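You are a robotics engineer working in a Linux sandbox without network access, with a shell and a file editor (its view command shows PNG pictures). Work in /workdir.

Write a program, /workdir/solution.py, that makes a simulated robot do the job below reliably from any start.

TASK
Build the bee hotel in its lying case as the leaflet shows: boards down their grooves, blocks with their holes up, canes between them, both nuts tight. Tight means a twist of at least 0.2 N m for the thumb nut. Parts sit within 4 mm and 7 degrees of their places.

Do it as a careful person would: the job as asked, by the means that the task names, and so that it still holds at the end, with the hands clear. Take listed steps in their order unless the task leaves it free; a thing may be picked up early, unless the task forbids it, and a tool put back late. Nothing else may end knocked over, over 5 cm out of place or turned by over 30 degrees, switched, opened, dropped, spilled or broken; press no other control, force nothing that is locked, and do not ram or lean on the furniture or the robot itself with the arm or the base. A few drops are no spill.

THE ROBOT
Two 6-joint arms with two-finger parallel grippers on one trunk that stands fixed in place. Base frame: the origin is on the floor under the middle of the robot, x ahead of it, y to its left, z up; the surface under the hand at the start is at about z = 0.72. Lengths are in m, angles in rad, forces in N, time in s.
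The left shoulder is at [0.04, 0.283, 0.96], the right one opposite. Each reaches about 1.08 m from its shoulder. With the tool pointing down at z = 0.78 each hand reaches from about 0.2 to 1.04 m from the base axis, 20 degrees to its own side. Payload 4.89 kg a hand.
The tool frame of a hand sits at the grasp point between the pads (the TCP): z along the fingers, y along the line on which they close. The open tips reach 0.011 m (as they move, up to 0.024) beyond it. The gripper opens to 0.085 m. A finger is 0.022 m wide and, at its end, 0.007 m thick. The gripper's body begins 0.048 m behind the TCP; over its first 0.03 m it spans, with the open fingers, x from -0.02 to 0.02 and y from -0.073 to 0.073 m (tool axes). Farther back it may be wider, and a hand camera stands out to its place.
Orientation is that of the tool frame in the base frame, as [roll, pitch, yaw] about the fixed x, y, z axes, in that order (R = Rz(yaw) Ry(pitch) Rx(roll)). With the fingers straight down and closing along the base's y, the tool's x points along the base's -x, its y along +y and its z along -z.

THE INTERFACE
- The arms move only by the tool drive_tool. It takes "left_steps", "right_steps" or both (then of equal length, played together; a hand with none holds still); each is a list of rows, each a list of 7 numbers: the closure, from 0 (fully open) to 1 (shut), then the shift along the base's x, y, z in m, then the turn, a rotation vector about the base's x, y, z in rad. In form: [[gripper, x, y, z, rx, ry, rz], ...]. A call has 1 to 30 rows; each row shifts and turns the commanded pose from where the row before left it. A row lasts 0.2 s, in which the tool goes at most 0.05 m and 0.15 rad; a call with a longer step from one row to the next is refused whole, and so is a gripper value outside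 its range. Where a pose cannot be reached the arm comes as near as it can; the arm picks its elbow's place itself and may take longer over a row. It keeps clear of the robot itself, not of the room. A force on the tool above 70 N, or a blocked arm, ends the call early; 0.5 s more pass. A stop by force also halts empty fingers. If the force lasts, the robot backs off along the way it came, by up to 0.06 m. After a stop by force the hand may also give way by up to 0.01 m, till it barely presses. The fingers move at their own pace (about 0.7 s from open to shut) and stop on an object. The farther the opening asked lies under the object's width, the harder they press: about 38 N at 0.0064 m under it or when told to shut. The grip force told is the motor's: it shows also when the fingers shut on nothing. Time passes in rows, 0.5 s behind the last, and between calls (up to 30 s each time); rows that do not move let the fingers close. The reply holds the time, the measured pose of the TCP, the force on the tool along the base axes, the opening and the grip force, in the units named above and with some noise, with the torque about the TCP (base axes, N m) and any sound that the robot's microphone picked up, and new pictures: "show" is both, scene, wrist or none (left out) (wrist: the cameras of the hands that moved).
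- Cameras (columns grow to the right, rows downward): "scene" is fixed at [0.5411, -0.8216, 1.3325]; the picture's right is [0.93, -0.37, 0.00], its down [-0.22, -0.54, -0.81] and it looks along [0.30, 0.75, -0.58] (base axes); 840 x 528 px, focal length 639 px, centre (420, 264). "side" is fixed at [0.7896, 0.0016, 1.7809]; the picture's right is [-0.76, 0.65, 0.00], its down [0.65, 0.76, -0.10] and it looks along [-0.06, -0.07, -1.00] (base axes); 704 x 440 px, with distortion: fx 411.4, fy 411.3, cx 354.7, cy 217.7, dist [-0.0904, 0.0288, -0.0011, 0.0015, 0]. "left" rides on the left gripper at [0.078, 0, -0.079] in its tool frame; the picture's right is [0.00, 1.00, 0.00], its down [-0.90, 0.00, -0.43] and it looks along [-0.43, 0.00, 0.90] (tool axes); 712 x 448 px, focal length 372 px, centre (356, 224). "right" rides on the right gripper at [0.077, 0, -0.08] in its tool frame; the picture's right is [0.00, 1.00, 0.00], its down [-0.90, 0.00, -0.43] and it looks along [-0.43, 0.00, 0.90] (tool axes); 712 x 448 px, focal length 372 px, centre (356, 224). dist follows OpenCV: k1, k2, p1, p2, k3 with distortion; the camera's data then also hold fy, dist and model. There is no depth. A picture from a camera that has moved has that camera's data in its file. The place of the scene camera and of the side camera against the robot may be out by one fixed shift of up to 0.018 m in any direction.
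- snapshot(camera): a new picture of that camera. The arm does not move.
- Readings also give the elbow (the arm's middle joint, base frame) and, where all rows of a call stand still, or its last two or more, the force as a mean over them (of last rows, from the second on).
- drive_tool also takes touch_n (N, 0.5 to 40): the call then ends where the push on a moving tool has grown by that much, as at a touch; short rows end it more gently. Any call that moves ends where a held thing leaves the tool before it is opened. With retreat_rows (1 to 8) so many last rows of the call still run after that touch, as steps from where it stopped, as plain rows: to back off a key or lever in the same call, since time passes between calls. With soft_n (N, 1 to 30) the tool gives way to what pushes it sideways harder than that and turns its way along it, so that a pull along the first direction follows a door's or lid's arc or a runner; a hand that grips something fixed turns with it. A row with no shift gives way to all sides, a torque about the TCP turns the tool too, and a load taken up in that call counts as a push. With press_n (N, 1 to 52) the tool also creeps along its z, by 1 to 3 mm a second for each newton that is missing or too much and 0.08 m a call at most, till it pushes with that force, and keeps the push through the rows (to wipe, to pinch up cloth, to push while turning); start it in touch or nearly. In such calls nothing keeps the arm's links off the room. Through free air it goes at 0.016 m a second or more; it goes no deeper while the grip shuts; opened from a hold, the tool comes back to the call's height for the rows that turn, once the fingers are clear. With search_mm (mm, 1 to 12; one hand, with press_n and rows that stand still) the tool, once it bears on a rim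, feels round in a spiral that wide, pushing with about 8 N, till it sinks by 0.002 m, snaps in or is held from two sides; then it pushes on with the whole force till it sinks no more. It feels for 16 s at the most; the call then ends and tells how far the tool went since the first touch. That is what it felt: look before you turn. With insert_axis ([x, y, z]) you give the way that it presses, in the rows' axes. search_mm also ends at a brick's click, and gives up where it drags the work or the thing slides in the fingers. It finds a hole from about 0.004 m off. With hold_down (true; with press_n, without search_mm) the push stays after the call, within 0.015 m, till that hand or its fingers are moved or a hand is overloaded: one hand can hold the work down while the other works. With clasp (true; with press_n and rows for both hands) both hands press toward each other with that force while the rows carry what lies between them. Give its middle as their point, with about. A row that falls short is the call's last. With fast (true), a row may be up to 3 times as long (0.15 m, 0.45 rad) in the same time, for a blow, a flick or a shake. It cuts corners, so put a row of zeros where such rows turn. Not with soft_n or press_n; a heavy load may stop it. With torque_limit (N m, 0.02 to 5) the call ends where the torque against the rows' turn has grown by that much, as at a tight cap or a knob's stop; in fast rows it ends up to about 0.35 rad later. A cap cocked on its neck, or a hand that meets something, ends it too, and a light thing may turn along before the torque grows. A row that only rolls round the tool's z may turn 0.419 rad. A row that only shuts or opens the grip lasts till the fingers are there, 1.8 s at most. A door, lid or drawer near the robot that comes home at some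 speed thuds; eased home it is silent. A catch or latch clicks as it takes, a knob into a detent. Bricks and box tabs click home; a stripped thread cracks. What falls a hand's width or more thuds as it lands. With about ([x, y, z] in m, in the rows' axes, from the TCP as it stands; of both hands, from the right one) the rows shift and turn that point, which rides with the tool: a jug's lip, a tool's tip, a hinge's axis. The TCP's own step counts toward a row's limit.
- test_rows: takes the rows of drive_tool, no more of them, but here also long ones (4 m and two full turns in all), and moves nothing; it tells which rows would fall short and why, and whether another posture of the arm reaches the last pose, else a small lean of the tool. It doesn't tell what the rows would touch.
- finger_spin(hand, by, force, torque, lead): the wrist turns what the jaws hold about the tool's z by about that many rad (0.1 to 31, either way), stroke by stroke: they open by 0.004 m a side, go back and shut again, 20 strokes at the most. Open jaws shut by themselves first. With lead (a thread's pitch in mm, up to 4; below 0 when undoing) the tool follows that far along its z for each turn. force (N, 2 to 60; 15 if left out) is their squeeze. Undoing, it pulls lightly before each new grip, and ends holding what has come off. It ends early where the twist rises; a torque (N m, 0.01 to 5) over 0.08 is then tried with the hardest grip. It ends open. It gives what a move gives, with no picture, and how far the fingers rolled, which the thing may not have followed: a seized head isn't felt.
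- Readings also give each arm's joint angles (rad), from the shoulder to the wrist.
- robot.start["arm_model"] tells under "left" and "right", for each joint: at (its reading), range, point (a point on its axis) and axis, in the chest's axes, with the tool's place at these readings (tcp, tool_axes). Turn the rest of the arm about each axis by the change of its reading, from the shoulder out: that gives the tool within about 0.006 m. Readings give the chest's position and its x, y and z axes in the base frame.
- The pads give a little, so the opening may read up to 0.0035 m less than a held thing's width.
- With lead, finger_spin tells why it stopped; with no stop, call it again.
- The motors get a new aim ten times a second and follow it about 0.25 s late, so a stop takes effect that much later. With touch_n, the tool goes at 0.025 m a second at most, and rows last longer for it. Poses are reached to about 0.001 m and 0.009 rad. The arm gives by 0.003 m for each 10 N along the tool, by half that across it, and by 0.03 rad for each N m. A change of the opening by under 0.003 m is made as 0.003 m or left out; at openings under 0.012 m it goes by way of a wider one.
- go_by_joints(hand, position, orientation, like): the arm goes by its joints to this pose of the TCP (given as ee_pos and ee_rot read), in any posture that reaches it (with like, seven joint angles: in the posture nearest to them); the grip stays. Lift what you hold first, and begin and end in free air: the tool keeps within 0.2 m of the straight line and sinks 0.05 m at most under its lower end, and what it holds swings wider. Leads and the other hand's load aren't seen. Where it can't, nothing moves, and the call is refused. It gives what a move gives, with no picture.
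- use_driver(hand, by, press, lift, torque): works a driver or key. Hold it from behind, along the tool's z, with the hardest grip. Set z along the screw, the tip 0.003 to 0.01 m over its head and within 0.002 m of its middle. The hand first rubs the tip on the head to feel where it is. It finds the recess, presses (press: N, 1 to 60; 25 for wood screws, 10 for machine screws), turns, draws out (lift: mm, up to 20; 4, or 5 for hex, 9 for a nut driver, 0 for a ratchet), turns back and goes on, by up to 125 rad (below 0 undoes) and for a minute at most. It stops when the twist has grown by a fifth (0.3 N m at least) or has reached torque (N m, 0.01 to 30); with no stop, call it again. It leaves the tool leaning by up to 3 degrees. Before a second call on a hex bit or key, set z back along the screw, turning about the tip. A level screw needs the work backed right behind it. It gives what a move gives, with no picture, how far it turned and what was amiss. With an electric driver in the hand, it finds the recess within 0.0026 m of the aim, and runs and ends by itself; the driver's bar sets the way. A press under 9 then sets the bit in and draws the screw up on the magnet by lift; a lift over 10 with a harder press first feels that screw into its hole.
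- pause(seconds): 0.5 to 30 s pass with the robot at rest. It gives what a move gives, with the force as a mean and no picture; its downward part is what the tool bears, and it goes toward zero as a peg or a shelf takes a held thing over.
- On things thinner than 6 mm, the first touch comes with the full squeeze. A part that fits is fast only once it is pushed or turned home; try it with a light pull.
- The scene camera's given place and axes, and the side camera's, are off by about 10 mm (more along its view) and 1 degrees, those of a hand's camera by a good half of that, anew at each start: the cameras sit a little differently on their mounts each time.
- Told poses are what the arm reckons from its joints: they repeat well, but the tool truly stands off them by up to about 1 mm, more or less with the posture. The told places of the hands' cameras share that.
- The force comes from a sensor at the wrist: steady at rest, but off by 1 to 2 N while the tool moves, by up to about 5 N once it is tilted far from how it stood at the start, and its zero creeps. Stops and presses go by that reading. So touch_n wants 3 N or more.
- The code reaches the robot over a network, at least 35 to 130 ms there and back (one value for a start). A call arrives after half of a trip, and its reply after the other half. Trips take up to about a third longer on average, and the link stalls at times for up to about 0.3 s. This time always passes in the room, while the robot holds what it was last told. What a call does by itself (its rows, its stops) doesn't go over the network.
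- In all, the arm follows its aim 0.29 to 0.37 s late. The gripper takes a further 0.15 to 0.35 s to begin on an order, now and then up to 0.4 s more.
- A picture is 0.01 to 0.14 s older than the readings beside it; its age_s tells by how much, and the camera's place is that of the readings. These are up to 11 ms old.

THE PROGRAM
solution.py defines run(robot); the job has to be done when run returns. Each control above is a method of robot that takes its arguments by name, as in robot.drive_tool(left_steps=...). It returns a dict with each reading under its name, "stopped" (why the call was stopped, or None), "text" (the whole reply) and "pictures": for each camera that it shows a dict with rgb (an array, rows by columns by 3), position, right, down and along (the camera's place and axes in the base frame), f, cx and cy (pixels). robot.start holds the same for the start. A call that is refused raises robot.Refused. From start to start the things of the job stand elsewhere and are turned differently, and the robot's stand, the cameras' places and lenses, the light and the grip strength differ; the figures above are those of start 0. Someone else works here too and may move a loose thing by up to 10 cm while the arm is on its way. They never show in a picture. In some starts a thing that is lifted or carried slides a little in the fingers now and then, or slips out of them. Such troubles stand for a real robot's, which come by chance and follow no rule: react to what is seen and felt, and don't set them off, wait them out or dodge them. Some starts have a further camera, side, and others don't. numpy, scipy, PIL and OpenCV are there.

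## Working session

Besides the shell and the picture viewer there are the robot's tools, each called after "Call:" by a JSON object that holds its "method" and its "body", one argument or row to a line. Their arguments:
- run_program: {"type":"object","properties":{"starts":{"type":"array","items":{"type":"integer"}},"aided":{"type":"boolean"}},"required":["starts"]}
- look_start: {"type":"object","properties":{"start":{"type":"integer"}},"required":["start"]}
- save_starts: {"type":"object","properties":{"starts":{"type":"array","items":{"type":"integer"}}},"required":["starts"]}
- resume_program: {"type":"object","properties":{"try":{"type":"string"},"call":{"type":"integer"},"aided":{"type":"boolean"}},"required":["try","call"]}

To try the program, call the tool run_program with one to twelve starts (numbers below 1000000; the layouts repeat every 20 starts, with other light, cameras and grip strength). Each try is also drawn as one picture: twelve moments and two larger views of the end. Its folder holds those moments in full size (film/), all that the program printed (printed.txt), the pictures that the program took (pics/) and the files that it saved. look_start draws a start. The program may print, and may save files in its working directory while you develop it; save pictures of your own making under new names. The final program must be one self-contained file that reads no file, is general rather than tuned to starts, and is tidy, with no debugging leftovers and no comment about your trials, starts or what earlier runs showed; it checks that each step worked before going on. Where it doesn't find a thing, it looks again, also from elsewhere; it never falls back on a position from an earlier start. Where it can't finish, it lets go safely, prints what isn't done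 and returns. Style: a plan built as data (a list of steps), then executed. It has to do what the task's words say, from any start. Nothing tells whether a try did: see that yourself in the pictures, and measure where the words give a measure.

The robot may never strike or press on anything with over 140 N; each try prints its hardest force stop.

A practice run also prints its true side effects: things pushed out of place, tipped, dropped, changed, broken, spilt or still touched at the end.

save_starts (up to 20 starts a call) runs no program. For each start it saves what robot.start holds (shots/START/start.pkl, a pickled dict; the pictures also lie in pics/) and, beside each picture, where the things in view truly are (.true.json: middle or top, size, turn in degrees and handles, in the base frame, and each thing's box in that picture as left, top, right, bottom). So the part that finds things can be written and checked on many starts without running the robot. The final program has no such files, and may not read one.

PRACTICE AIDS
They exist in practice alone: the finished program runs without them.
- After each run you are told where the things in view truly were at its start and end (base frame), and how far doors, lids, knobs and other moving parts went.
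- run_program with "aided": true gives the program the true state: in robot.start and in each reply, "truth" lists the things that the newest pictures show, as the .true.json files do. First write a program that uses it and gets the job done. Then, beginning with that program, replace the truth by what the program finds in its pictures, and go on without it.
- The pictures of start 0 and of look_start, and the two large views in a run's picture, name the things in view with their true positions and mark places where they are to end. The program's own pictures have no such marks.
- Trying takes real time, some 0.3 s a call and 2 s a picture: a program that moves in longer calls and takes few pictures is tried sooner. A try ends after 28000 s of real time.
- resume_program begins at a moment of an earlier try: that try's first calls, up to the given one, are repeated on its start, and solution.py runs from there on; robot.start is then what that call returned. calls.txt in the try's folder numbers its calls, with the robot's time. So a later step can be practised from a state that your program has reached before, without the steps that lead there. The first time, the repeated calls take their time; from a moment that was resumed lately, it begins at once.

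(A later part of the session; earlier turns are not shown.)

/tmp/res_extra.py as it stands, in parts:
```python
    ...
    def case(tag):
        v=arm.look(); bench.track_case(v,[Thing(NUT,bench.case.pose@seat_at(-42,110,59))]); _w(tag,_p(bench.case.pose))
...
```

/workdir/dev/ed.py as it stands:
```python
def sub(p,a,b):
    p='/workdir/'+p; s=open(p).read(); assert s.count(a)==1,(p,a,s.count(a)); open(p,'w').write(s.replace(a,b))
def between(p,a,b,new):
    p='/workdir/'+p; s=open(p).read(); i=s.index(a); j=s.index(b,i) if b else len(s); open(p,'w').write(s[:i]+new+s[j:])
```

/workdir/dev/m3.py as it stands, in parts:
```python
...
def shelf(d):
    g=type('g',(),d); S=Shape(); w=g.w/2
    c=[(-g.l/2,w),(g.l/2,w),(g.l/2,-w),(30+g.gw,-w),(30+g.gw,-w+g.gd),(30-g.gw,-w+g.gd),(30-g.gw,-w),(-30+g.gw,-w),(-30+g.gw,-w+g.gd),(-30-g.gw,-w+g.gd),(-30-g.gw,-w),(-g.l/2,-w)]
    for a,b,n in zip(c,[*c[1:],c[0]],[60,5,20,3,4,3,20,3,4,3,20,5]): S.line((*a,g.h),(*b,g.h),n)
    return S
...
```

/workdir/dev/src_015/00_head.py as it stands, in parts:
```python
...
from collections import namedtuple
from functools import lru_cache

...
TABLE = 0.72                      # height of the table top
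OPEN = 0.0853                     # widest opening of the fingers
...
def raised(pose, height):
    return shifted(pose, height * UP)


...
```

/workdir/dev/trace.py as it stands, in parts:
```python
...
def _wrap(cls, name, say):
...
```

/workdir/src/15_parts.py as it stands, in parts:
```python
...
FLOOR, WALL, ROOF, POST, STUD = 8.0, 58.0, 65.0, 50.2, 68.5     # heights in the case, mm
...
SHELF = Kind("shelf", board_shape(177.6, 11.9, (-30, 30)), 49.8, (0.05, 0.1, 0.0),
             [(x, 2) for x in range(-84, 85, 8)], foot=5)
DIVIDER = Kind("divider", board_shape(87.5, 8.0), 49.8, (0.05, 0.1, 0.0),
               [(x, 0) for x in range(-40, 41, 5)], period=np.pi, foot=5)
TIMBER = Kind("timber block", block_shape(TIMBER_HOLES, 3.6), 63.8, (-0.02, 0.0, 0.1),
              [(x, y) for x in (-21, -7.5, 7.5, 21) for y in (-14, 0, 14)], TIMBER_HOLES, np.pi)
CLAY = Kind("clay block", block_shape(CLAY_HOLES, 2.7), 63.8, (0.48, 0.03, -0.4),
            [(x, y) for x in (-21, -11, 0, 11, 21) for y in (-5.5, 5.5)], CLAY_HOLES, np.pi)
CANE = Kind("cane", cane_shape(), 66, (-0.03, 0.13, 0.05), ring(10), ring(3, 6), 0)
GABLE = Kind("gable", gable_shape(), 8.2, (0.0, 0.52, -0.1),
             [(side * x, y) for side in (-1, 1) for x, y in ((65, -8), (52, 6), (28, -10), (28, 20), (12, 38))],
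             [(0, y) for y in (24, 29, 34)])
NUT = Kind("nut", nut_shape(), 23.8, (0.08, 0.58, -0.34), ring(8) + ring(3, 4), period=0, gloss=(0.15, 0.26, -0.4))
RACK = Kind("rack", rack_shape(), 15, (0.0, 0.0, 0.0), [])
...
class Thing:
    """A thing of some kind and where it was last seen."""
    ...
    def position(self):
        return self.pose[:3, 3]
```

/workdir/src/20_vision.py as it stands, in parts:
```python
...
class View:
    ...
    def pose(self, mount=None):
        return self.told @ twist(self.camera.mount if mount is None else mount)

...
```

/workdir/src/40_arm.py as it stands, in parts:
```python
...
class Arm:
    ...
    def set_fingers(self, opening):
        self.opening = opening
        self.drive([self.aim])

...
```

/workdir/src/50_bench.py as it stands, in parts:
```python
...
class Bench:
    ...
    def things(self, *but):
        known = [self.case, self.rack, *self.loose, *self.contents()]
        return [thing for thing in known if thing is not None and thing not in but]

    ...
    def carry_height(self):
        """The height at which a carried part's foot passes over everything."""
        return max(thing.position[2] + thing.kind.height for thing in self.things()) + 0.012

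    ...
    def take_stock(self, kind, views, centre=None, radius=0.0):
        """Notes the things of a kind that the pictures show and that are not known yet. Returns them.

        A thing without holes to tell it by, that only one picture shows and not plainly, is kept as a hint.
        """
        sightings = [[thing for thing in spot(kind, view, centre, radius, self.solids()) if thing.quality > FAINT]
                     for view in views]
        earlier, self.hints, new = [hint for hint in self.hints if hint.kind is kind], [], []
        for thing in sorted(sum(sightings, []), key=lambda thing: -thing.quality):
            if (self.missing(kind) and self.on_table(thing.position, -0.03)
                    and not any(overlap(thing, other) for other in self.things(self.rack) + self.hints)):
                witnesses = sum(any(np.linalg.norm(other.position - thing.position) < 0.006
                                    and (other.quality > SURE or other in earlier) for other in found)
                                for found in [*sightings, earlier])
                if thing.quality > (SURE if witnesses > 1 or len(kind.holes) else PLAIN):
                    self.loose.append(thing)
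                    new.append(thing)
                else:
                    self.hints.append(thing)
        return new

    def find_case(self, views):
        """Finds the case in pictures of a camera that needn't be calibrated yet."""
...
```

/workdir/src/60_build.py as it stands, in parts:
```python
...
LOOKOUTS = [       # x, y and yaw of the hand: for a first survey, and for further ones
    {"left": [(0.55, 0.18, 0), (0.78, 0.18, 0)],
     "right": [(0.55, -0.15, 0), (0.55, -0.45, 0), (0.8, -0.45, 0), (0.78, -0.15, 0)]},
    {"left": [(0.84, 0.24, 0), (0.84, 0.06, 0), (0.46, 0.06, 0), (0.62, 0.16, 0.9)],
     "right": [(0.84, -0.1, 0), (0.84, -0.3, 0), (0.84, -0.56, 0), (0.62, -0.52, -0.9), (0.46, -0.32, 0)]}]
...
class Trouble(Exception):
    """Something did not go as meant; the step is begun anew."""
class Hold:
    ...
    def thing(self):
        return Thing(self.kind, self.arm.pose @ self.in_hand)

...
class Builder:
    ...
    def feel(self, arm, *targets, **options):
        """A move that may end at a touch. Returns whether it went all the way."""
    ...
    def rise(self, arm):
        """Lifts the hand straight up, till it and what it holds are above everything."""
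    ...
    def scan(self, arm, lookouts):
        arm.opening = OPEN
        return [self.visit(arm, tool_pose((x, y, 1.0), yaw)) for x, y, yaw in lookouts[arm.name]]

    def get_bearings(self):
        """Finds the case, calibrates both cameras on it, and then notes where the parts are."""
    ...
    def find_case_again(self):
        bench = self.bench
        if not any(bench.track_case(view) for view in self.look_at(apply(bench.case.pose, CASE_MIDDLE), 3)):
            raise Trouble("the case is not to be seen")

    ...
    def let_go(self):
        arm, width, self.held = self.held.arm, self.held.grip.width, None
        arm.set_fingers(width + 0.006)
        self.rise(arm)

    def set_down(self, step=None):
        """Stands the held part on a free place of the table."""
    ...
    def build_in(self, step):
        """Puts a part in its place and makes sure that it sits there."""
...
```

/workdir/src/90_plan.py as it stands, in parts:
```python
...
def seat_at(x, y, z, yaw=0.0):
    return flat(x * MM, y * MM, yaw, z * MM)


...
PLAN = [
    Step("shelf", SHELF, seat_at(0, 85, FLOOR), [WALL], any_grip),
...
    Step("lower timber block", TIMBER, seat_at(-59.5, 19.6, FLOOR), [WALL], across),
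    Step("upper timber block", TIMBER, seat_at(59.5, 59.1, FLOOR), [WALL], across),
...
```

```bash
cd /workdir; cat src/60_build.py
```

```text
# ------------------------------------------------------------------------------------------------
# The work
# ------------------------------------------------------------------------------------------------
LOOKOUTS = [       # x, y and yaw of the hand: for a first survey, and for further ones
    {"left": [(0.55, 0.18, 0), (0.78, 0.18, 0)],
     "right": [(0.55, -0.15, 0), (0.55, -0.45, 0), (0.8, -0.45, 0), (0.78, -0.15, 0)]},
    {"left": [(0.84, 0.24, 0), (0.84, 0.06, 0), (0.46, 0.06, 0), (0.62, 0.16, 0.9)],
     "right": [(0.84, -0.1, 0), (0.84, -0.3, 0), (0.84, -0.56, 0), (0.62, -0.52, -0.9), (0.46, -0.32, 0)]}]
CALIBRATION_VIEWS = [(2.4, 0.1, (0, 0)), (1.3, 0.06, (0.02, 0)), (0, 0.14, (0.05, 0.07)), (0, 0.05, (0.045, 0)),
                     (0, 0.14, (0.05, -0.07)), (-1.3, 0.06, (0.02, 0)), (-2.4, 0.1, (0.02, 0))]
CASE_MIDDLE = (0, 0.09, 0.06)
THREAD, PITCH = 64.8, 0.001       # the level (mm) at which a nut's thread takes, and its pitch
TIGHT = 0.3                       # the twist to which the nuts are tightened, N m
SPINNING_LEVEL = 77.5             # the level (mm) at which the finger tips turn freely round a nut
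SEATED = 0.003                    # how high above its seat a part may be seen to stand
NUDGES = [(0, 0), (0, 0), (1.3, 0), (-1.3, 0), (0, 1.3), (0, -1.3)]     # mm, in the part's frame


class Trouble(Exception):
    """Something did not go as meant; the step is begun anew."""


class Hold:
    """A part in a hand. `in_hand` is its pose in the tool's frame, and `gripped` what that was at first."""

    def __init__(self, arm, kind, grip, in_hand):
        self.arm, self.kind, self.grip, self.in_hand, self.gripped = arm, kind, grip, in_hand, in_hand
        self.caught = False

    @property
    def thing(self):
        return Thing(self.kind, self.arm.pose @ self.in_hand)

    def tool_for(self, pose):
        return pose @ inverse(self.in_hand)

    def fitted(self, view, in_hand, starts, reaches, slack=0.003):
        """The part's best fitting pose in the tool's frame and its support, from some twists about the pads."""
        pads = view.tool @ frame(position=(0, 0, tip_reach(self.grip.width) - 0.004))
        spread = np.array([slack, 0.001, slack, 1e-5, 0.03, 1e-5])
        if not self.kind.period:          # of a round part one picture doesn't tell that much
            spread[[0, 3, 4]] = (1e-5, 0.01, 0.02) if self.kind is CANE else 1e-5

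        def vary(pose, x):
            return pads @ twist(x) @ inverse(pads) @ pose

        poses = [vary(view.tool @ in_hand, np.array(x, float)) for x in starts]
        pose, support, _ = best_fit(self.kind.shape, poses, [view], (), reaches, vary, spread)
        return inverse(view.tool) @ pose, support

    def measure(self, view):
        """Brings `in_hand` up to date: the part may have slid between the pads, or swung where it caught."""
        still = [np.zeros(6)]
        pose, support = self.fitted(view, self.in_hand, still, (4, 3, 2))
        if self.caught and self.kind.period:
            swings = [(0, 0, 0, 0, swing, 0) for swing in np.linspace(-0.24, 0.24, 17)]
            pose, support = self.fitted(view, self.in_hand, swings, (3, 2, 2), 0.0002)
        swings = (0, -0.07, 0.07, -0.2, 0.2) if self.kind.period else (0, -0.06, 0.06) if self.kind is CANE else (0,)
        slides = [(0, 0, z * MM, 0, swing, 0) for z in (0, 3, 6, 9, 13) for swing in swings]
        slid, slid_support = self.fitted(view, self.fitted(view, self.gripped, slides, (6, 4, 2.5))[0], still, (3, 2, 2))
        self.dev = f"H0 {support:.2f} H1 {slid_support:.2f}"
        risen = (slid @ self.grip.hold)[2, 3] < (self.gripped @ self.grip.hold)[2, 3] - 0.0025
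        if slid_support > support + (0.07 if self.kind is CANE or self.caught else 0.03) and not risen:
            pose, support = slid, slid_support
        if support > 0.5:
            self.in_hand = pose
        self.caught = False
        return support


class Builder:
    def __init__(self, robot):
        self.left, self.right = self.arms = Arm(robot, "left"), Arm(robot, "right")
        self.bench = Bench()
        self.chooser = Chooser(self.arms, self.bench)
        self.held = None

    # Moving about ----------------------------------------------------------------------------
    def go(self, arm, *targets, **options):
        if not self.feel(arm, *targets, **options):
            raise Trouble(f"the {arm.name} hand did not get there ({arm.stopped})")

    def feel(self, arm, *targets, **options):
        """A move that may end at a touch. Returns whether it went all the way."""
        arrived = arm.move(*targets, **options)
        if "leant on" in arm.text:
            self.bench.sides[arm is self.left] -= 0.02 * arm.side
        if self.held and self.held.arm is arm and ("left the tool" in (arm.stopped or "")
                                                   or arm.gap < self.held.grip.width - 0.005):
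            self.bench.lost, self.held = self.held.thing, None
            raise Trouble(f"the {self.bench.lost.kind.name} slipped from the fingers")
        return arrived

    def park(self, arm):
        parking = tool_pose(PARKING[arm.name])
        if np.linalg.norm(arm.aim[:3, 3] - parking[:3, 3]) > 0.01:
            self.go(arm, parking)

    def rise(self, arm):
        """Lifts the hand straight up, till it and what it holds are above everything."""
        lowest = self.held.thing.position[2] if self.held else arm.pose[2, 3] - 0.03
        height = self.bench.carry_height() - lowest
        if height > 0.002:
            self.go(arm, arm.within_reach(raised(arm.aim, min(height, 0.03))), step=0.008)
        if height > 0.032:
            self.go(arm, arm.within_reach(raised(arm.aim, height - 0.03)), step=0.03)

    def visit(self, arm, pose):
        """Takes a picture from a pose, the other arm being out of the way."""
        self.park(self.left if arm is self.right else self.right)
        self.go(arm, pose, rest=3)
        return arm.look()

    # Looking ---------------------------------------------------------------------------------
    def scan(self, arm, lookouts):
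        arm.opening = OPEN
        return [self.visit(arm, tool_pose((x, y, 1.0), yaw)) for x, y, yaw in lookouts[arm.name]]

    def get_bearings(self):
        """Finds the case, calibrates both cameras on it, and then notes where the parts are."""
        bench, survey = self.bench, []
        for arm in self.right, self.left:
            views = self.scan(arm, LOOKOUTS[0])
            arm.camera.table_tone = table_tone(views)
            if bench.case is None and not bench.find_case(views):
                raise Trouble("the case is not to be seen")
            middle = apply(bench.case.pose, CASE_MIDDLE)
            close = [self.visit(arm, arm.viewpoint(middle, *how)) for how in CALIBRATION_VIEWS]
            bench.case.pose, support = calibrate(arm.camera, bench.case.pose, close)
            if support < SURE:
                bench.case = None
                raise Trouble(f"the {arm.name} camera is not calibrated")
            bench.sides[arm is self.left] = table_side(views, arm.side)
            survey += views
        bench.loose = []
        for arm in None, self.right, self.left:
            if any(map(bench.missing, COUNTS)):
                views = self.scan(arm, LOOKOUTS[1]) if arm else survey
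                for kind in filter(bench.missing, COUNTS):
                    self.take_stock(kind, views)
        for shelf in [thing for thing in bench.loose if thing.kind is SHELF][:1]:
            bench.rack = Thing(RACK, shelf.pose)

    def look_at(self, point, count):
        """Pictures of a place from up to `count` sides, one after the other."""
        for arm, pose in self.chooser.viewpoints(point)[:count]:
            arm.opening = OPEN
            yield self.visit(arm, pose)

    def take_stock(self, kind, views):
        """Notes the things of a kind in these pictures, with a closer look at doubtful ones. Returns them."""
        bench = self.bench
        new = bench.take_stock(kind, views)
        for hint in bench.hints[:3]:
            if bench.missing(kind):
                bench.hints = [hint]
                new += bench.take_stock(kind, list(self.look_at(hint.position, 1)), hint.position, 0.02)
        return new

    def search(self, kind):
        """Looks for a thing of a kind: first where one got lost, then over the whole table."""
        bench = self.bench
        lost, bench.lost = bench.lost, None
        if lost and any(bench.take_stock(kind, [view]) for view in self.look_at(lost.position, 3)):
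            return
        for lookouts in LOOKOUTS[::-1]:
            for arm in self.arms[::-1]:
                if self.take_stock(kind, self.scan(arm, lookouts)):
                    return
        raise Trouble(f"no {kind.name} is to be seen")

    def see_case(self, arm):
        """A picture from where the hand is, by which the case's pose has been brought up to date."""
        view = arm.look()
        if self.held:
            self.held.quality = self.held.measure(view)
        if not self.bench.track_case(view, [self.held.thing] if self.held else []):
            raise Trouble("the case is not to be seen")
        return view

    def find_case_again(self):
        bench = self.bench
        if not any(bench.track_case(view) for view in self.look_at(apply(bench.case.pose, CASE_MIDDLE), 3)):
            raise Trouble("the case is not to be seen")

    # Taking and putting down -----------------------------------------------------------------
    def grasp(self, choice):
        """Closes the fingers on a loose thing, after a look from above it and one from between the fingers."""
        arm, thing, grip, bench = choice.arm, choice.thing, choice.grip, self.bench
        thing.pose = choice.pick
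        arm.opening = min(OPEN, grip.width + 0.03)
        hover = arm.within_reach(raised(thing.pose @ grip.hold, bench.carry_height() - thing.position[2]))
        if not bench.track(thing, self.visit(arm, hover)):
            raise Trouble(f"the {thing.kind.name} is not where it was")
        arm.opening = grip.width + 0.016
        self.go(arm, raised(thing.pose @ grip.hold, 0.028), step=0.02, rest=2)
        arm.trim()
        self.go(arm, thing.pose @ grip.hold, step=0.005, rest=2, touch_n=5)
        for _ in range(3):
            if not bench.track(thing, arm.look()):
                raise Trouble(f"the {thing.kind.name} is not between the fingers")
            error = inverse(arm.pose) @ thing.pose @ grip.hold
            if abs(error[1, 3]) < 0.0007 and abs(error[0, 3]) < 0.002 and abs(heading(error)) < 0.02:
                break
            self.go(arm, raised(thing.pose @ grip.hold, 0.005), thing.pose @ grip.hold, step=0.0025, rest=2)
        arm.set_fingers(max(0.0, grip.width - 0.009))
        if abs(arm.gap - grip.width + 0.0005) > 0.003:
            raise Trouble(f"the fingers did not close on the {thing.kind.name}")
        error = inverse(arm.pose) @ thing.pose @ grip.hold
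        slant = rotation_between(np.eye(4), error) * [0, 1, 0]
        self.held = Hold(arm, thing.kind, grip, frame(turn(slant), error[:3, 3] * [1, 0, 1]) @ inverse(grip.hold))
        bench.loose.remove(thing)
        if not arm.camera.centred and thing.kind is not NUT:
            self.centre_camera()

    def centre_camera(self):
        """A part just gripped lies midway between the pads; the camera's sideways place is set by that."""
        held, camera = self.held, self.held.arm.camera
        starts = [(0, y * MM, 0, 0, 0, 0) for y in (0, -0.8, 0.8, -1.6, 1.6)]
        in_hand, support = held.fitted(held.arm.look(), held.in_hand, starts, (3, 2, 2))
        if support > SURE:
            camera.mount[0] -= np.clip((in_hand @ held.grip.hold)[1, 3], -0.002, 0.002)
            camera.centred = True

    def let_go(self):
        arm, width, self.held = self.held.arm, self.held.grip.width, None
        arm.set_fingers(width + 0.006)
        self.rise(arm)

    def set_down(self, step=None):
        """Stands the held part on a free place of the table."""
        held, arm = self.held, self.held.arm
        pose = self.chooser.free_place(arm, held.kind, held.grip, step)
        if pose is None:
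            raise Trouble(f"there is no room to put the {held.kind.name} down")
        self.go(arm, held.tool_for(raised(pose, self.bench.carry_height() - TABLE)), rest=3)
        held.measure(arm.look())
        self.go(arm, held.tool_for(raised(pose, 0.012)), step=0.005, rest=1, touch_n=5)
        self.feel(arm, held.tool_for(raised(pose, -0.006)), step=0.0012, touch_n=3)
        self.bench.loose.append(Thing(held.kind, pose))
        self.let_go()

    def draw_rack(self, step):
        """Draws the rack a little nearer by one of its boards."""
        bench = self.bench
        handle = self.chooser.to_lift([board for board in bench.in_rack() if board.kind is not step.kind])
        motion = None if handle.arm is None else self.chooser.rack_motion(step, handle)
        if motion is None:
            raise Trouble(f"the {step.label} is out of reach")
        self.grasp(handle)
        arm = handle.arm
        start = arm.aim
        arm.move(raised(start, 0.002), raised(motion @ start, 0.002), motion @ start, step=0.003, touch_n=12)
        motion = arm.pose @ inverse(start)
        bench.loose.append(handle.thing)
        for thing in bench.rack, *bench.in_rack():
            moved = motion @ thing.pose
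            thing.pose = flat(*moved[:2, 3], heading(moved), thing.position[2])
        self.let_go()

    def fetch(self, step):
        """Takes up a part for a step; one that no hand can take all the way is first brought nearer."""
        for _ in range(5):
            things = [thing for thing in self.bench.loose if thing.kind is step.kind]
            things = [thing for thing in things if overlap(thing, self.bench.case)] or things
            if self.bench.lost or not things:
                self.search((self.bench.lost or step).kind)
                continue
            choice = self.chooser.to_seat(step, things)
            if choice.arm is not None:
                self.grasp(choice)
                self.rise(choice.arm)
                return choice.place
            relay = self.chooser.to_lift(things)
            if relay.arm is None:
                self.draw_rack(step)
            else:
                self.grasp(relay)
                self.rise(relay.arm)
                self.set_down(step)
        raise Trouble(f"no hand can bring the {step.label} to its place")

    # Building in -----------------------------------------------------------------------------
    def goal(self, seat, level, nudge=(0, 0)):
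        """The tool's pose with the held part over its seat, its foot at a level of the case (mm)."""
        return self.held.tool_for(self.bench.case.pose @ seat @ flat(*np.multiply(nudge, MM), z=level * MM - seat[2, 3]))

    def level(self):
        return (inverse(self.bench.case.pose) @ self.held.thing.pose)[2, 3] / MM

    def lower(self, step, seat, nudge):
        """Lowers the held part past the rims, by feel. Returns whether it got far enough down to be let go."""
        arm = self.held.arm
        drop = min(0.013, self.chooser.drop_height(self.goal(seat, seat[2, 3] / MM), self.held.grip))
        bottom = THREAD if step.kind is NUT else (seat[2, 3] + drop) / MM
        deep = min(bottom + 12, step.rims[-1] - 2)
        for rim in step.rims:
            bearing = arm.force[2]
            if (not self.feel(arm, self.goal(seat, rim + 2.5, nudge), self.goal(seat, max(rim - 4, bottom + 1.5), nudge),
                              step=0.0016, touch_n=5) or arm.force[2] > bearing + 4):
                return self.level() < deep
        if self.level() > bottom + 7:
            self.feel(arm, self.goal(seat, bottom + 4), step=0.004, touch_n=10)
        for force in 5, 12:
            if self.level() < bottom + 12:
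                self.feel(arm, self.goal(seat, bottom - 3 * (drop == 0)), step=0.0015, touch_n=force)
            if self.level() < bottom + 1.8:
                break
        return self.level() < deep

    def insert(self, step, seat):
        """Brings the held part to its seat, or a nut onto its stud, trying again beside where it catches."""
        arm, bench, rim = self.held.arm, self.bench, step.rims[0]
        self.go(arm, self.goal(seat, (bench.carry_height() - TABLE) / MM + 6), rest=3)
        self.see_case(arm)
        for nudge in NUDGES:
            if self.level() < rim + 13:
                self.go(arm, raised(arm.aim, (rim + 16 - self.level()) * MM), step=0.006)
            self.go(arm, self.goal(seat, rim + 13, nudge), step=0.006)
            self.go(arm, self.goal(seat, rim + 7, nudge), step=0.002, rest=3)
            self.see_case(arm)
            if self.lower(step, seat, nudge):
                bench.built[step.label] = Thing(step.kind, seat)
                return
            self.held.caught = True
        raise Trouble(f"the {step.label} does not go in")

    def go_over(self, step, opening):
        """Brings an empty hand above a built part. Returns the arm and the tool's rotation."""
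        arm, tool = self.chooser.at_seat(step)
        if arm is None:
            raise Trouble(f"the {step.label} is out of reach")
        arm.opening = opening
        self.bench.track_case(self.visit(arm, raised(tool, self.bench.carry_height() + 0.03 - tool[2, 3])))
        return arm, tool[:3, :3]

    def tips_over(self, step, rotation, opening, level):
        """The tool's pose with the finger tips over a part's seat, at a level of the case (mm)."""
        tips = apply(self.bench.case.pose, (*step.seat[:2, 3], level * MM))
        return frame(rotation, tips - tip_reach(opening) * rotation[:, 2])

    def press_home(self, step, height):
        """Presses on a built part with the shut fingers. Returns how far above its seat it is felt to stand."""
        arm, rotation = self.go_over(step, 0.0)
        top = (step.seat[2, 3] + step.kind.height) / MM
        self.feel(arm, self.tips_over(step, rotation, 0.0, top + min(height / MM, 20) + 8), step=0.005, touch_n=5)
        for force in 5, 15:
            self.feel(arm, self.tips_over(step, rotation, 0.0, top - 5), step=0.002, touch_n=force)
        height = arm.pose[2, 3] - self.tips_over(step, rotation, 0.0, top)[2, 3]
        self.rise(arm)
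        return height

    def inspect(self, step, arm):
        """How far a built part stands above its seat, by sight or in doubt by touch. A missing one is struck off."""
        bench = self.bench
        self.go(arm, rest=2)
        height = bench.height_of(step.label, self.see_case(arm))
        if height > SEATED:
            height = self.press_home(step, height)
        if height < -0.0035:
            bench.lost = Thing(step.kind, bench.case.pose @ bench.built.pop(step.label).pose)
            raise Trouble(f"the {step.label} is not in its place")
        return height

    def screw_down(self, step, arm, rotation):
        """Turns a nut that is on its stud till it is tight."""
        opening = 0.038
        for turns in 3, 3, 2, 2:
            arm.opening = opening
            target = self.tips_over(step, rotation, opening, SPINNING_LEVEL)
            self.go(arm, raised(target, 0.004), step=0.006, touch_n=5)
            self.go(arm, target, step=0.002, rest=2)
            if arm.spin(2 * np.pi * turns, TIGHT, PITCH):
                self.rise(arm)
                return
            self.see_case(arm)
            rotation = arm.aim[:3, :3]
        self.rise(arm)
        self.inspect(step, arm)
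        raise Trouble(f"the {step.label} does not get tight")

    def recover(self):
        """Puts down what is held and brings the hands above the work."""
        if self.held:
            self.rise(self.held.arm)
            self.set_down()
        for arm in self.arms:
            if arm.pose[2, 3] - 0.03 < self.bench.carry_height():
                arm.set_fingers(min(OPEN, arm.gap + 0.006))
                self.rise(arm)
        if not self.bench.case.quality:
            self.find_case_again()

    def build_in(self, step):
        """Puts a part in its place and makes sure that it sits there."""
        if step.label in self.bench.built:
            arm, _ = self.go_over(step, OPEN)
        else:
            self.insert(step, self.fetch(step))
            arm = self.held.arm
            self.let_go()
        height = self.inspect(step, arm)
        if height > SEATED:
            part = self.bench.built.pop(step.label)
            self.bench.loose.append(Thing(step.kind, raised(self.bench.case.pose @ part.pose, height)))
            raise Trouble(f"the {step.label} does not go down")

    def screw_on(self, step):
        """Puts a nut on its stud, tightens it and makes sure that it is down."""
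        if step.label in self.bench.built:
            arm, rotation = self.go_over(step, 0.038)
        else:
            self.insert(step, self.fetch(step))
            arm, self.held = self.held.arm, None
            arm.spin(2 * np.pi, TIGHT, PITCH)
            self.see_case(arm)
            rotation = arm.aim[:3, :3]
        self.screw_down(step, arm, rotation)
        if self.inspect(step, arm) > SEATED:
            raise Trouble(f"the {step.label} is tight but not down")
```

```bash
cd /workdir; cat src/90_plan.py dev/trace.py dev/lib.py dev/res.py dev/x5.py dev/ed.py dev/lg
```

```text
# ------------------------------------------------------------------------------------------------
# The plan
# ------------------------------------------------------------------------------------------------
# seat: the part's pose in the case; rims: the levels (mm) of the edges that its foot has to get past;
# suits: which grips will do
Step = namedtuple("Step", "label kind seat rims suits")
ATTEMPTS = 5


def seat_at(x, y, z, yaw=0.0):
    return flat(x * MM, y * MM, yaw, z * MM)


def any_grip(grip):
    return True


def upright(grip):
    return grip.lean == 0


def across(grip):
    return grip.lean == 0 and grip.width > 0.045


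PLAN = [
    Step("shelf", SHELF, seat_at(0, 85, FLOOR), [WALL], any_grip),
    Step("left divider", DIVIDER, seat_at(-30, 39.8, FLOOR, np.pi / 2), [WALL], any_grip),
    Step("right divider", DIVIDER, seat_at(30, 39.8, FLOOR, np.pi / 2), [WALL], any_grip),
    Step("lower timber block", TIMBER, seat_at(-59.5, 19.6, FLOOR), [WALL], across),
    Step("upper timber block", TIMBER, seat_at(59.5, 59.1, FLOOR), [WALL], across),
    Step("upper clay block", CLAY, seat_at(-59.5, 59.1, FLOOR), [72, WALL], across),
    Step("lower clay block", CLAY, seat_at(59.5, 19.8, FLOOR), [72, WALL], across),
    Step("first cane", CANE, seat_at(-12.8, 13.2, FLOOR), [WALL], upright),
    Step("second cane", CANE, seat_at(-12.8, 65.8, FLOOR), [WALL], upright),
    Step("third cane", CANE, seat_at(12.8, 13.2, FLOOR), [74, WALL], upright),
    Step("fourth cane", CANE, seat_at(12.8, 65.8, FLOOR), [74, WALL], upright),
    Step("fifth cane", CANE, seat_at(-12.8, 39.5, FLOOR), [74, WALL], upright),
    Step("sixth cane", CANE, seat_at(12.8, 39.5, FLOOR), [74, WALL], upright),
    Step("gable", GABLE, seat_at(0, 110, POST), [STUD, WALL], upright),
    Step("left nut", NUT, seat_at(-42, 110, POST + 8), [STUD], upright),
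    Step("right nut", NUT, seat_at(42, 110, POST + 8), [STUD], upright),
]


def run(robot):
    builder = Builder(robot)
    builder.get_bearings()
    for step in PLAN:
        for attempt in range(ATTEMPTS):
            try:
                builder.recover()
                builder.screw_on(step) if step.kind is NUT else builder.build_in(step)
                break
            except Trouble as trouble:
                print(f"{step.label}: {trouble}")
                if "to be seen" in str(trouble) and "case" not in str(trouble):
                    return
        else:
            return
    for arm in builder.arms:
        builder.park(arm)


# ---- development trace
import pickle, time, traceback, sys
_LOG = open('log.txt', 'w'); _PICS = []; _S = {'calls': 0, 't': 0.0, 'b': None, 'states': []}
def _w(*a):
    print(f"[{_S['calls']:4d} {_S['t']:6.1f}]", *a, file=_LOG, flush=True)
def _f(v, k=1000, n=1): return '(' + ' '.join(f'{x*k:.{n}f}' for x in v) + ')'
def _p(T): return _f(T[:3, 3]) + _f(Rotation.from_matrix(T[:3, :3]).as_rotvec(), 1000, 0)
def _more(rep): return ' / '.join(l for l in rep['text'].split('\n') if l and not l.startswith(('left_', 'right_', 'chest', 't:')) and 'joints allow' not in l).replace('the force on the tool changed by as much as was asked', 'TOUCH').replace("; the commanded pose now lies on the row's line, as far along as the tool got", '')
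class _Robot:
    def __init__(s, r): s._r = r; s.start = r.start; s.Refused = r.Refused
    def __getattr__(s, n):
        def call(**k):
            _S['calls'] += 1
            rep = getattr(s._r, n)(**k); _S['t'] = rep.get('t', _S['t']); _S['truth'] = rep.get('truth') or _S.get('truth'); _S['rep'] = rep
            if n not in ('drive_tool', 'snapshot'):
                h = k.get('hand', 'right'); _w(n, k, _f(rep[h + '_ee_pos']), 'F', _f(rep[h + '_force'], 1), 'M', _f(rep[h + '_wrist_torque'], 1, 2), 'g', rep[h + '_finger_gap'], 'j6', rep[h + '_joint angles'][-1], '|', _more(rep))
            elif n == 'drive_tool': _S['more'] = _more(rep)[:260]
            return rep
        return call
_drive = Arm.drive
def _drive2(s, poses, **o):
    ok = _drive(s, poses, **o); b = _S['b']; e = ''
    if b.held is not None and b.bench.case is not None: e = 'part ' + _p(inverse(b.bench.case.pose) @ b.held.thing.pose)
    _w(f'  {s.name[0]} n{len(poses)}', ' '.join(f'{k[:2]}{v}' for k, v in o.items()), _f(s.pose[:3, 3]), 'e', _f(s.pose[:3, 3] - poses[-1][:3, 3]), _f(rotation_between(poses[-1], s.pose), 1000, 0), 'F', _f(s.force, 1), 'Mz', f'{s.torque[2]:.2f}', f'g{s.gap*1e3:.1f}/{s.squeeze:.0f}', e, _S.get('more', ''))
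    return ok
Arm.drive = _drive2
def _state(b):
    T = lambda t: t and (t.kind.name, t.pose)
    return dict(call=_S['calls'], case=b.bench.case and b.bench.case.pose, rack=b.bench.rack and b.bench.rack.pose, sides=b.bench.sides, loose=[T(t) for t in b.bench.loose], built={k: T(t) for k, t in b.bench.built.items()},
                held=b.held and (b.held.kind.name, b.held.in_hand, b.held.arm.name, tuple(b.held.grip)), cams={a.name: (a.camera.mount.copy(), a.camera.table_tone, a.camera.to_tool, a.opening) for a in b.arms})
_look = Arm.look
def _look2(s):
    v = _look(s); b = _S['b']
    _PICS.append(dict(_state(b), hand=s.name, tool=s.pose, gap=s.gap, truth=_S.get('truth'), mount=s.camera.mount.copy(), tone=s.camera.table_tone, by=sys._getframe(1).f_code.co_name+'/'+sys._getframe(2).f_code.co_name))
    _w('  look', s.name); return v
Arm.look = _look2
def _wrap(cls, name, say):
    if not hasattr(cls, name): return
    f = getattr(cls, name)
    def g(s, *a, **k):
        t0 = time.process_time()
        try: r = f(s, *a, **k)
        except Trouble as e:
            if not getattr(e, 'told', 0): _w('TROUBLE', name, e); e.told = 1; _S.setdefault('troubles', []).append(_S['calls'])
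            raise
        m = say(s, r, *a)
        if m: _w(name, m, f'cpu {time.process_time()-t0:.1f}')
        return r
    setattr(cls, name, g)
_wrap(Builder, 'get_bearings', lambda s, r: f'sides {_f(s.bench.sides)} mounts {_f(s.left.camera.mount)} {_f(s.right.camera.mount)} ' + ' '.join(f'{t.kind.name}{_f(t.position[:2],1000,0)}{t.quality:.2f}' for t in s.bench.loose))
_wrap(Builder, 'fetch', lambda s, r, step: f'==== {step.label}: {s.held.arm.name} lean {np.degrees(s.held.grip.lean):.0f}')
_wrap(Builder, 'see_case', lambda s, r, *a: f'case q{s.bench.case.quality:.2f} {_p(s.bench.case.pose)}' + (f' hand q{s.held.quality:.2f} {_p(s.held.in_hand @ s.held.grip.hold)} part {_p(inverse(s.bench.case.pose) @ s.held.thing.pose)}' if s.held else ''))
_wrap(Bench, 'track', lambda s, r, t, v: f'{t.kind.name} {r} q{t.quality:.2f} {_p(t.pose)}')
_wrap(Bench, 'take_stock', lambda s, r, k, *a: f'{k.name} ' + ' '.join(f'{_f(t.position,1000,0)}{t.quality:.2f}' for t in r))
_wrap(Bench, 'height_of', lambda s, r, l, *a: f'{l} {r*1e3:.1f} {[float(x) for x in s.dev[0]]} {_p(s.dev[1])}')
for _n in ('set_down', 'draw_rack', 'search', 'press_home', 'find_case_again'): _wrap(Builder, _n, lambda s, r, *a: f'done {r}')
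for _n in ('grasp', 'insert', 'build_in', 'recover', 'screw_on'): _wrap(Builder, _n, lambda *a: '')
_init = Builder.__init__
def _init2(s, *a): _S['b'] = s; _init(s, *a)
Builder.__init__ = _init2
def _restore(b, m):
    K = {k.name: k for k in globals().values() if isinstance(k, Kind)}; n = b.bench; T = lambda t: Thing(K[t[0]], t[1])
    n.case, n.rack, n.sides, n.loose, n.built = Thing(CASE, m['case']), Thing(RACK, m['rack']), m['sides'], [T(t) for t in m['loose']], {k: T(t) for k, t in m['built'].items()}
    for a in b.arms: a.camera.mount, a.camera.table_tone, a.camera.to_tool, a.opening = m['cams'][a.name]
    if m['held']: b.held = Hold(getattr(b, m['held'][2]), K[m['held'][0]], Grip(*m['held'][3]), m['held'][1])
    _S['calls'] = m['call']
_run = run
def run(robot):
    try: _run(_Robot(robot))
    except SystemExit: pass
    except Exception: _w(traceback.format_exc()); print(traceback.format_exc()[-600:])
    pickle.dump(_PICS, open('views.pkl', 'wb')); print('troubles', _S.get('troubles'), 'built', len(_S['b'].bench.built))
from common import *
import time
np.set_printoptions(precision=3,suppress=True,linewidth=170)
for f in sorted(glob.glob('/workdir/src/*.py')): exec(compile(open(f).read(),f,'exec'))
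KINDS={'hotel case':CASE,'grooved shelf':SHELF,'divider':DIVIDER,'timber block':TIMBER,'clay block':CLAY,'bamboo cane':CANE,'yellow gable':GABLE,'thumb nut':NUT}
def tthing(t):
    k=KINDS[t['name']]; T=flat(*t['centre'][:2],np.radians(t['yaw']),t['foot_top_z'][0])
    return Thing(k,T@flat(0,{CASE:-.0895,GABLE:-.0225}.get(k,0)))
def mkview(pic,cam,tool,gap,**kw):
    v=View(pic,cam,gap); v.tool=tool; v.rgb=pic['rgb']; v.__dict__.update(kw); return v
def old(run,s):
    D=pickle.load(open(f'/workdir/runs/{run}_start{s}/log.pkl','rb')); C={h:Camera() for h in ('left','right')}; V=[]
    for l in D['log']:
        h=l['hand']
        if run=='006': V.append(mkview(l['pic'],C[h],l['tool'],l['gap'],tag=l['tag'],hand=h))
        else: V.append(mkview(l['rep']['pictures'][h],C[h],frame(Rot.from_euler('xyz',l['move'][h+'_ee_rot']).as_matrix(),l['move'][h+'_ee_pos']),OPEN,tag=l['tag'],hand=h))
    cal=pickle.load(open('/workdir/dev/'+('cal6.pkl' if run=='006' else 'cal.pkl'),'rb'))
    for h in C:
        C[h].mount[:]=cal[s,h][0]+(0 if run=='006' else np.r_[0,-.0013,.0027,0,0,0])
        P=np.array([(x,y,.72) for x in np.arange(.46,.85,.01) for y in np.arange(-.55,.33,.01)]); ref=[]
        for v in V:
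            if v.tag=='survey' and v.hand==h: u=v.project(P); ref.append(v.tones_at(u[v.inside(u)]))
        C[h].table_tone=np.median(np.concatenate(ref),0)
    return V,C,[tthing(t) for t in (D['truth'] if run=='006' else truth(s%20))]
OLD=[('006',s) for s in (2,5,26,50,72,99)]+[('004',s) for s in (0,1,23,44,65,88,113,134,155,177)]
def draw(v,things,others=(),k=2):
    im=cv2.resize(v.rgb,None,fx=k,fy=k,interpolation=cv2.INTER_CUBIC).clip(0,255).astype(np.uint8)
    for sh,T in things:
        e=Edges(v,sh,T,[o for o in others if o[1] is not T],2)
        for u,s,o in zip(v.project(apply(T,e.points)),e.strength,e.offsets):
            cv2.circle(im,tuple(int(round(a)) for a in (u+.5)*k-.5),1,(0,0,255) if s*np.exp(-.5*o*o)>.4 else (255,0,0),-1)
    return im
def rect(v,T,z,ext,res):
    X,Y=np.meshgrid(np.arange(ext[0],ext[1],res),np.arange(ext[3],ext[2],-res))
    return sample(v.rgb,v.project(apply(T,np.dstack([X,Y,0*X+z])*MM)))
BYNAME={k.name:k for k in KINDS.values()}
class Run:
    def __init__(s,name):
        s.dir=glob.glob(f'/workdir/runs/{name}*')[0] if '_' not in name else f'/workdir/runs/{name}'; s.meta=pickle.load(open(s.dir+'/views.pkl','rb'))
    def at(s,call): return s.view(min(range(len(s.meta)),key=lambda i:abs(s.meta[i]['call']-call)))
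    def view(s,i,cam=None):
        m=s.meta[i]; f=sorted((x for x in glob.glob(s.dir+'/pics/*.png') if '/000_' not in x),key=lambda x:int(x.split('/')[-1].split('_')[0]))[i][:-4]; pic=json.load(open(f+'.json')); pic['rgb']=np.array(Image.open(f+'.png').convert('RGB'))
        if cam is None: cam=Camera(); cam.mount=m['mount'].copy(); cam.table_tone=m['tone']
        return mkview(pic,cam,m['tool'],m['gap'],m=m,hand=m['hand'])
# usage: res.py RUN_startS CALL body.py  -> solution.py that resumes with the state of the last picture at or before CALL
import sys,pickle,base64,subprocess
M=pickle.load(open(f'/workdir/runs/{sys.argv[1]}/views.pkl','rb')); m=[x for x in M if x['call']<=int(sys.argv[2])][-1]; m={k:v for k,v in m.items() if k!='truth'}
print('resume at call',m['call'],m['by'],'held',m['held'] and m['held'][0],list(m['built']))
open('/tmp/res_extra.py','w').write(f"\nimport base64\n_M=pickle.loads(base64.b64decode({base64.b64encode(pickle.dumps(m))!r}))\n"+open(sys.argv[3]).read())
subprocess.run(['/workdir/dev/mk.sh','dev/trace.py','/tmp/res_extra.py'],cwd='/workdir')

def _run(robot):
    B=Builder(robot); B.get_bearings(); b=B.bench; rng=np.random.default_rng(int(abs(b.case.position[0])*1e5)); drops=[]
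    order=[t for k in (DIVIDER,SHELF,NUT,TIMBER,CLAY,CANE,GABLE) for t in b.loose if t.kind is k][:]
    for t in order:
        if t not in b.loose or (t.kind is CANE and rng.random()<.35): continue
        try:
            B.recover(); c=B.chooser.to_lift([t])
            if c.arm is None: continue
            B.grasp(c); arm=c.arm; h=rng.choice([.045,.06,.083,.083]); side=rng.random()<.4 and h>.08
            B.go(arm,arm.within_reach(raised(arm.aim,h)),step=.015)
            th=B.held.thing; B.held=None; arm.opening=c.grip.width+.008
            d=unit((b.case.position-th.position)*[1,1,0])*.02 if side else .004*UP
            arm.drive([arm.within_reach(shifted(arm.aim,d*k)) for k in range(1,5)])
            B.rise(arm); n0=len(_PICS)
            for v in B.look_at(th.position,3): pass
            tr=sorted((x for x in _S['truth'] if t.kind.name.split()[0] in x['name']),key=lambda x:np.linalg.norm(np.array(x['centre'][:2])-th.position[:2]))
            x=tr[0] if tr else None
            _w('DROP',t.kind.name,h,side,x and (_f(np.array(x['centre'][:2])-th.position[:2],1000,0),x['centre'][2],'tilt',x['tilt'],x['foot_top_z']))
            drops.append(dict(kind=t.kind.name,pose=th.pose,pics=list(range(n0,len(_PICS))),truth=_S['truth'])); pickle.dump(drops,open('drops.pkl','wb'))
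        except Trouble as e: _w('skip',e); b.lost=None
def sub(p,a,b):
    p='/workdir/'+p; s=open(p).read(); assert s.count(a)==1,(p,a,s.count(a)); open(p,'w').write(s.replace(a,b))
def between(p,a,b,new):
    p='/workdir/'+p; s=open(p).read(); i=s.index(a); j=s.index(b,i) if b else len(s); open(p,'w').write(s[:i]+new+s[j:])
#!/bin/bash
# lg RUN START FROM TO [width]
awk -F'[][]' -v a=$3 -v b=$4 '{split($2,x," "); if (x[1]>=a && x[1]<=b) print}' /workdir/runs/$1_start$2/log.txt | sed -E 's/stopped in row ([0-9]+) \((left|right) hand\):/@\1/; s/; the commanded pose is now the measured one//; s/ cpu [0-9.]+$//; s/^\[ */[/; s/  +/ /g' | grep -v " look " | cut -c1-${5:-190}
```

```bash
cd /workdir/dev; cp -r ../src src_017; cat > /tmp/e1.py <<'EOF'
from ed import *
between('src/90_plan.py','# seat: the part','def seat_at','''# action: what does the step and checks it; seat: the part's pose in the case;
# rims: the levels (mm) of the edges that its foot has to get past; suits: which grips will do
Step = namedtuple("Step", "label action kind seat rims suits", defaults=[None] * 4)
ATTEMPTS = 5


''')
between('src/90_plan.py','PLAN = [',None,'''PLAN = [
    Step("survey", Builder.get_bearings),
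    Step("shelf", Builder.build_in, SHELF, seat_at(0, 85, FLOOR), [WALL], any_grip),
    Step("left divider", Builder.build_in, DIVIDER, seat_at(-30, 39.8, FLOOR, np.pi / 2), [WALL], any_grip),
    Step("right divider", Builder.build_in, DIVIDER, seat_at(30, 39.8, FLOOR, np.pi / 2), [WALL], any_grip),
    Step("lower timber block", Builder.build_in, TIMBER, seat_at(-59.5, 19.6, FLOOR), [WALL], across),
    Step("upper timber block", Builder.build_in, TIMBER, seat_at(59.5, 59.1, FLOOR), [WALL], across),
    Step("upper clay block", Builder.build_in, CLAY, seat_at(-59.5, 59.1, FLOOR), [72, WALL], across),
    Step("lower clay block", Builder.build_in, CLAY, seat_at(59.5, 19.8, FLOOR), [72, WALL], across),
    Step("first cane", Builder.build_in, CANE, seat_at(-12.8, 13.2, FLOOR), [WALL], upright),
    Step("second cane", Builder.build_in, CANE, seat_at(-12.8, 65.8, FLOOR), [WALL], upright),
    Step("third cane", Builder.build_in, CANE, seat_at(12.8, 13.2, FLOOR), [74, WALL], upright),
    Step("fourth cane", Builder.build_in, CANE, seat_at(12.8, 65.8, FLOOR), [74, WALL], upright),
    Step("fifth cane", Builder.build_in, CANE, seat_at(-12.8, 39.5, FLOOR), [74, WALL], upright),
    Step("sixth cane", Builder.build_in, CANE, seat_at(12.8, 39.5, FLOOR), [74, WALL], upright),
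    Step("gable", Builder.build_in, GABLE, seat_at(0, 110, POST), [STUD, WALL], upright),
    Step("left nut", Builder.screw_on, NUT, seat_at(-42, 110, POST + 8), [STUD], upright),
    Step("right nut", Builder.screw_on, NUT, seat_at(42, 110, POST + 8), [STUD], upright),
]


def carry_out(builder, step):
    """Does a step, beginning it anew after any trouble. Returns whether it got done."""
    for _ in range(ATTEMPTS):
        try:
            builder.recover()
            step.action(builder, step)
            return True
        except builder.troubles as trouble:
            print(f"{step.label}: {trouble}")
    return False


def run(robot):
    builder, to_do = Builder(robot), list(PLAN)
    while to_do and carry_out(builder, to_do[0]):
        del to_do[0]
    builder.withdraw()
    print("Not done: " + ", ".join(step.label for step in to_do) if to_do else "The bee hotel is built.")
''')
sub('src/60_build.py','''        self.held = None

    # Moving about''','''        self.held = None
        self.troubles = Trouble, robot.Refused

    # Moving about''')
sub('src/60_build.py','def get_bearings(self):','def get_bearings(self, _step):')
sub('src/60_build.py','''            if bench.case is None and not bench.find_case(views):
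                raise''','''            if not (bench.case or bench.find_case(views) or bench.find_case(self.scan(arm, LOOKOUTS[1]))):
                raise''')
sub('src/60_build.py','''                bench.case = None
                raise''','''                bench.case, arm.camera.mount = None, np.zeros(6)
                raise''')
sub('src/60_build.py','''        for shelf in [thing for thing in bench.loose if thing.kind is SHELF][:1]:
            bench.rack = Thing(RACK, shelf.pose)
''','')
sub('src/50_bench.py','''                    new.append(thing)
                else:''','''                    new.append(thing)
                    if kind is SHELF and self.rack is None:
                        self.rack = Thing(RACK, thing.pose)
                else:''')
sub('src/50_bench.py','''        return max(thing.position[2] + thing.kind.height for thing in self.things()) + 0.012''','''        return max((thing.position[2] + thing.kind.height for thing in self.things()), default=TABLE + 0.1) + 0.012''')
between('src/60_build.py','    def recover(self):','    def build_in(self','')
sub('src/60_build.py','''            raise Trouble(f"the {step.label} is tight but not down")
''','''            raise Trouble(f"the {step.label} is tight but not down")

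    # Between the steps and after them --------------------------------------------------------
    def free_hands(self):
        """Puts down what is held and brings the hands above the work."""
        if self.held:
            self.rise(self.held.arm)
            self.set_down()
        for arm in self.arms:
            if arm.pose[2, 3] - 0.03 < self.bench.carry_height():
                arm.set_fingers(min(OPEN, arm.gap + 0.006))
                self.rise(arm)

    def recover(self):
        self.free_hands()
        if self.bench.case and not self.bench.case.quality:
            self.find_case_again()

    def leave_part(self):
        """Lowers a part that is still held onto whatever is under it, and lets go of it there."""
        if self.held:
            arm = self.held.arm
            self.feel(arm, raised(arm.aim, TABLE - 0.005 - self.held.thing.position[2]), step=0.003, touch_n=4)
            self.let_go()

    def withdraw(self):
        """Leaves the hands empty and clear of the work, whatever has happened."""
        for action in self.free_hands, self.leave_part, *(partial(self.park, arm) for arm in self.arms):
            try:
                action()
            except self.troubles as trouble:
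                print(f"withdrawing: {trouble}")
''')
sub('src/00_head.py','from functools import lru_cache','from functools import lru_cache, partial')
# the plan holds the methods themselves: let the trace's wrappers get into it
sub('dev/trace.py',"_init = Builder.__init__","PLAN[:] = [s._replace(action=getattr(Builder, s.action.__name__)) for s in PLAN]\n_init = Builder.__init__")
sub('dev/trace.py',"_wrap(Builder, 'get_bearings', lambda s, r:","_wrap(Builder, 'get_bearings', lambda s, r, *a:")
EOF
PYTHONPATH=. python /tmp/e1.py && ./mk.sh dev/trace.py && grep -n "PLAN" *.py | grep -v "^trace" | cut -c1-140; cd ..
```

```text
t2.py:11:    for step in PLAN:
x3.py:2:    B=Builder(robot); _restore(B,_M); step=PLAN[-2]; held=B.held; arm=held.arm; bench=B.bench
```

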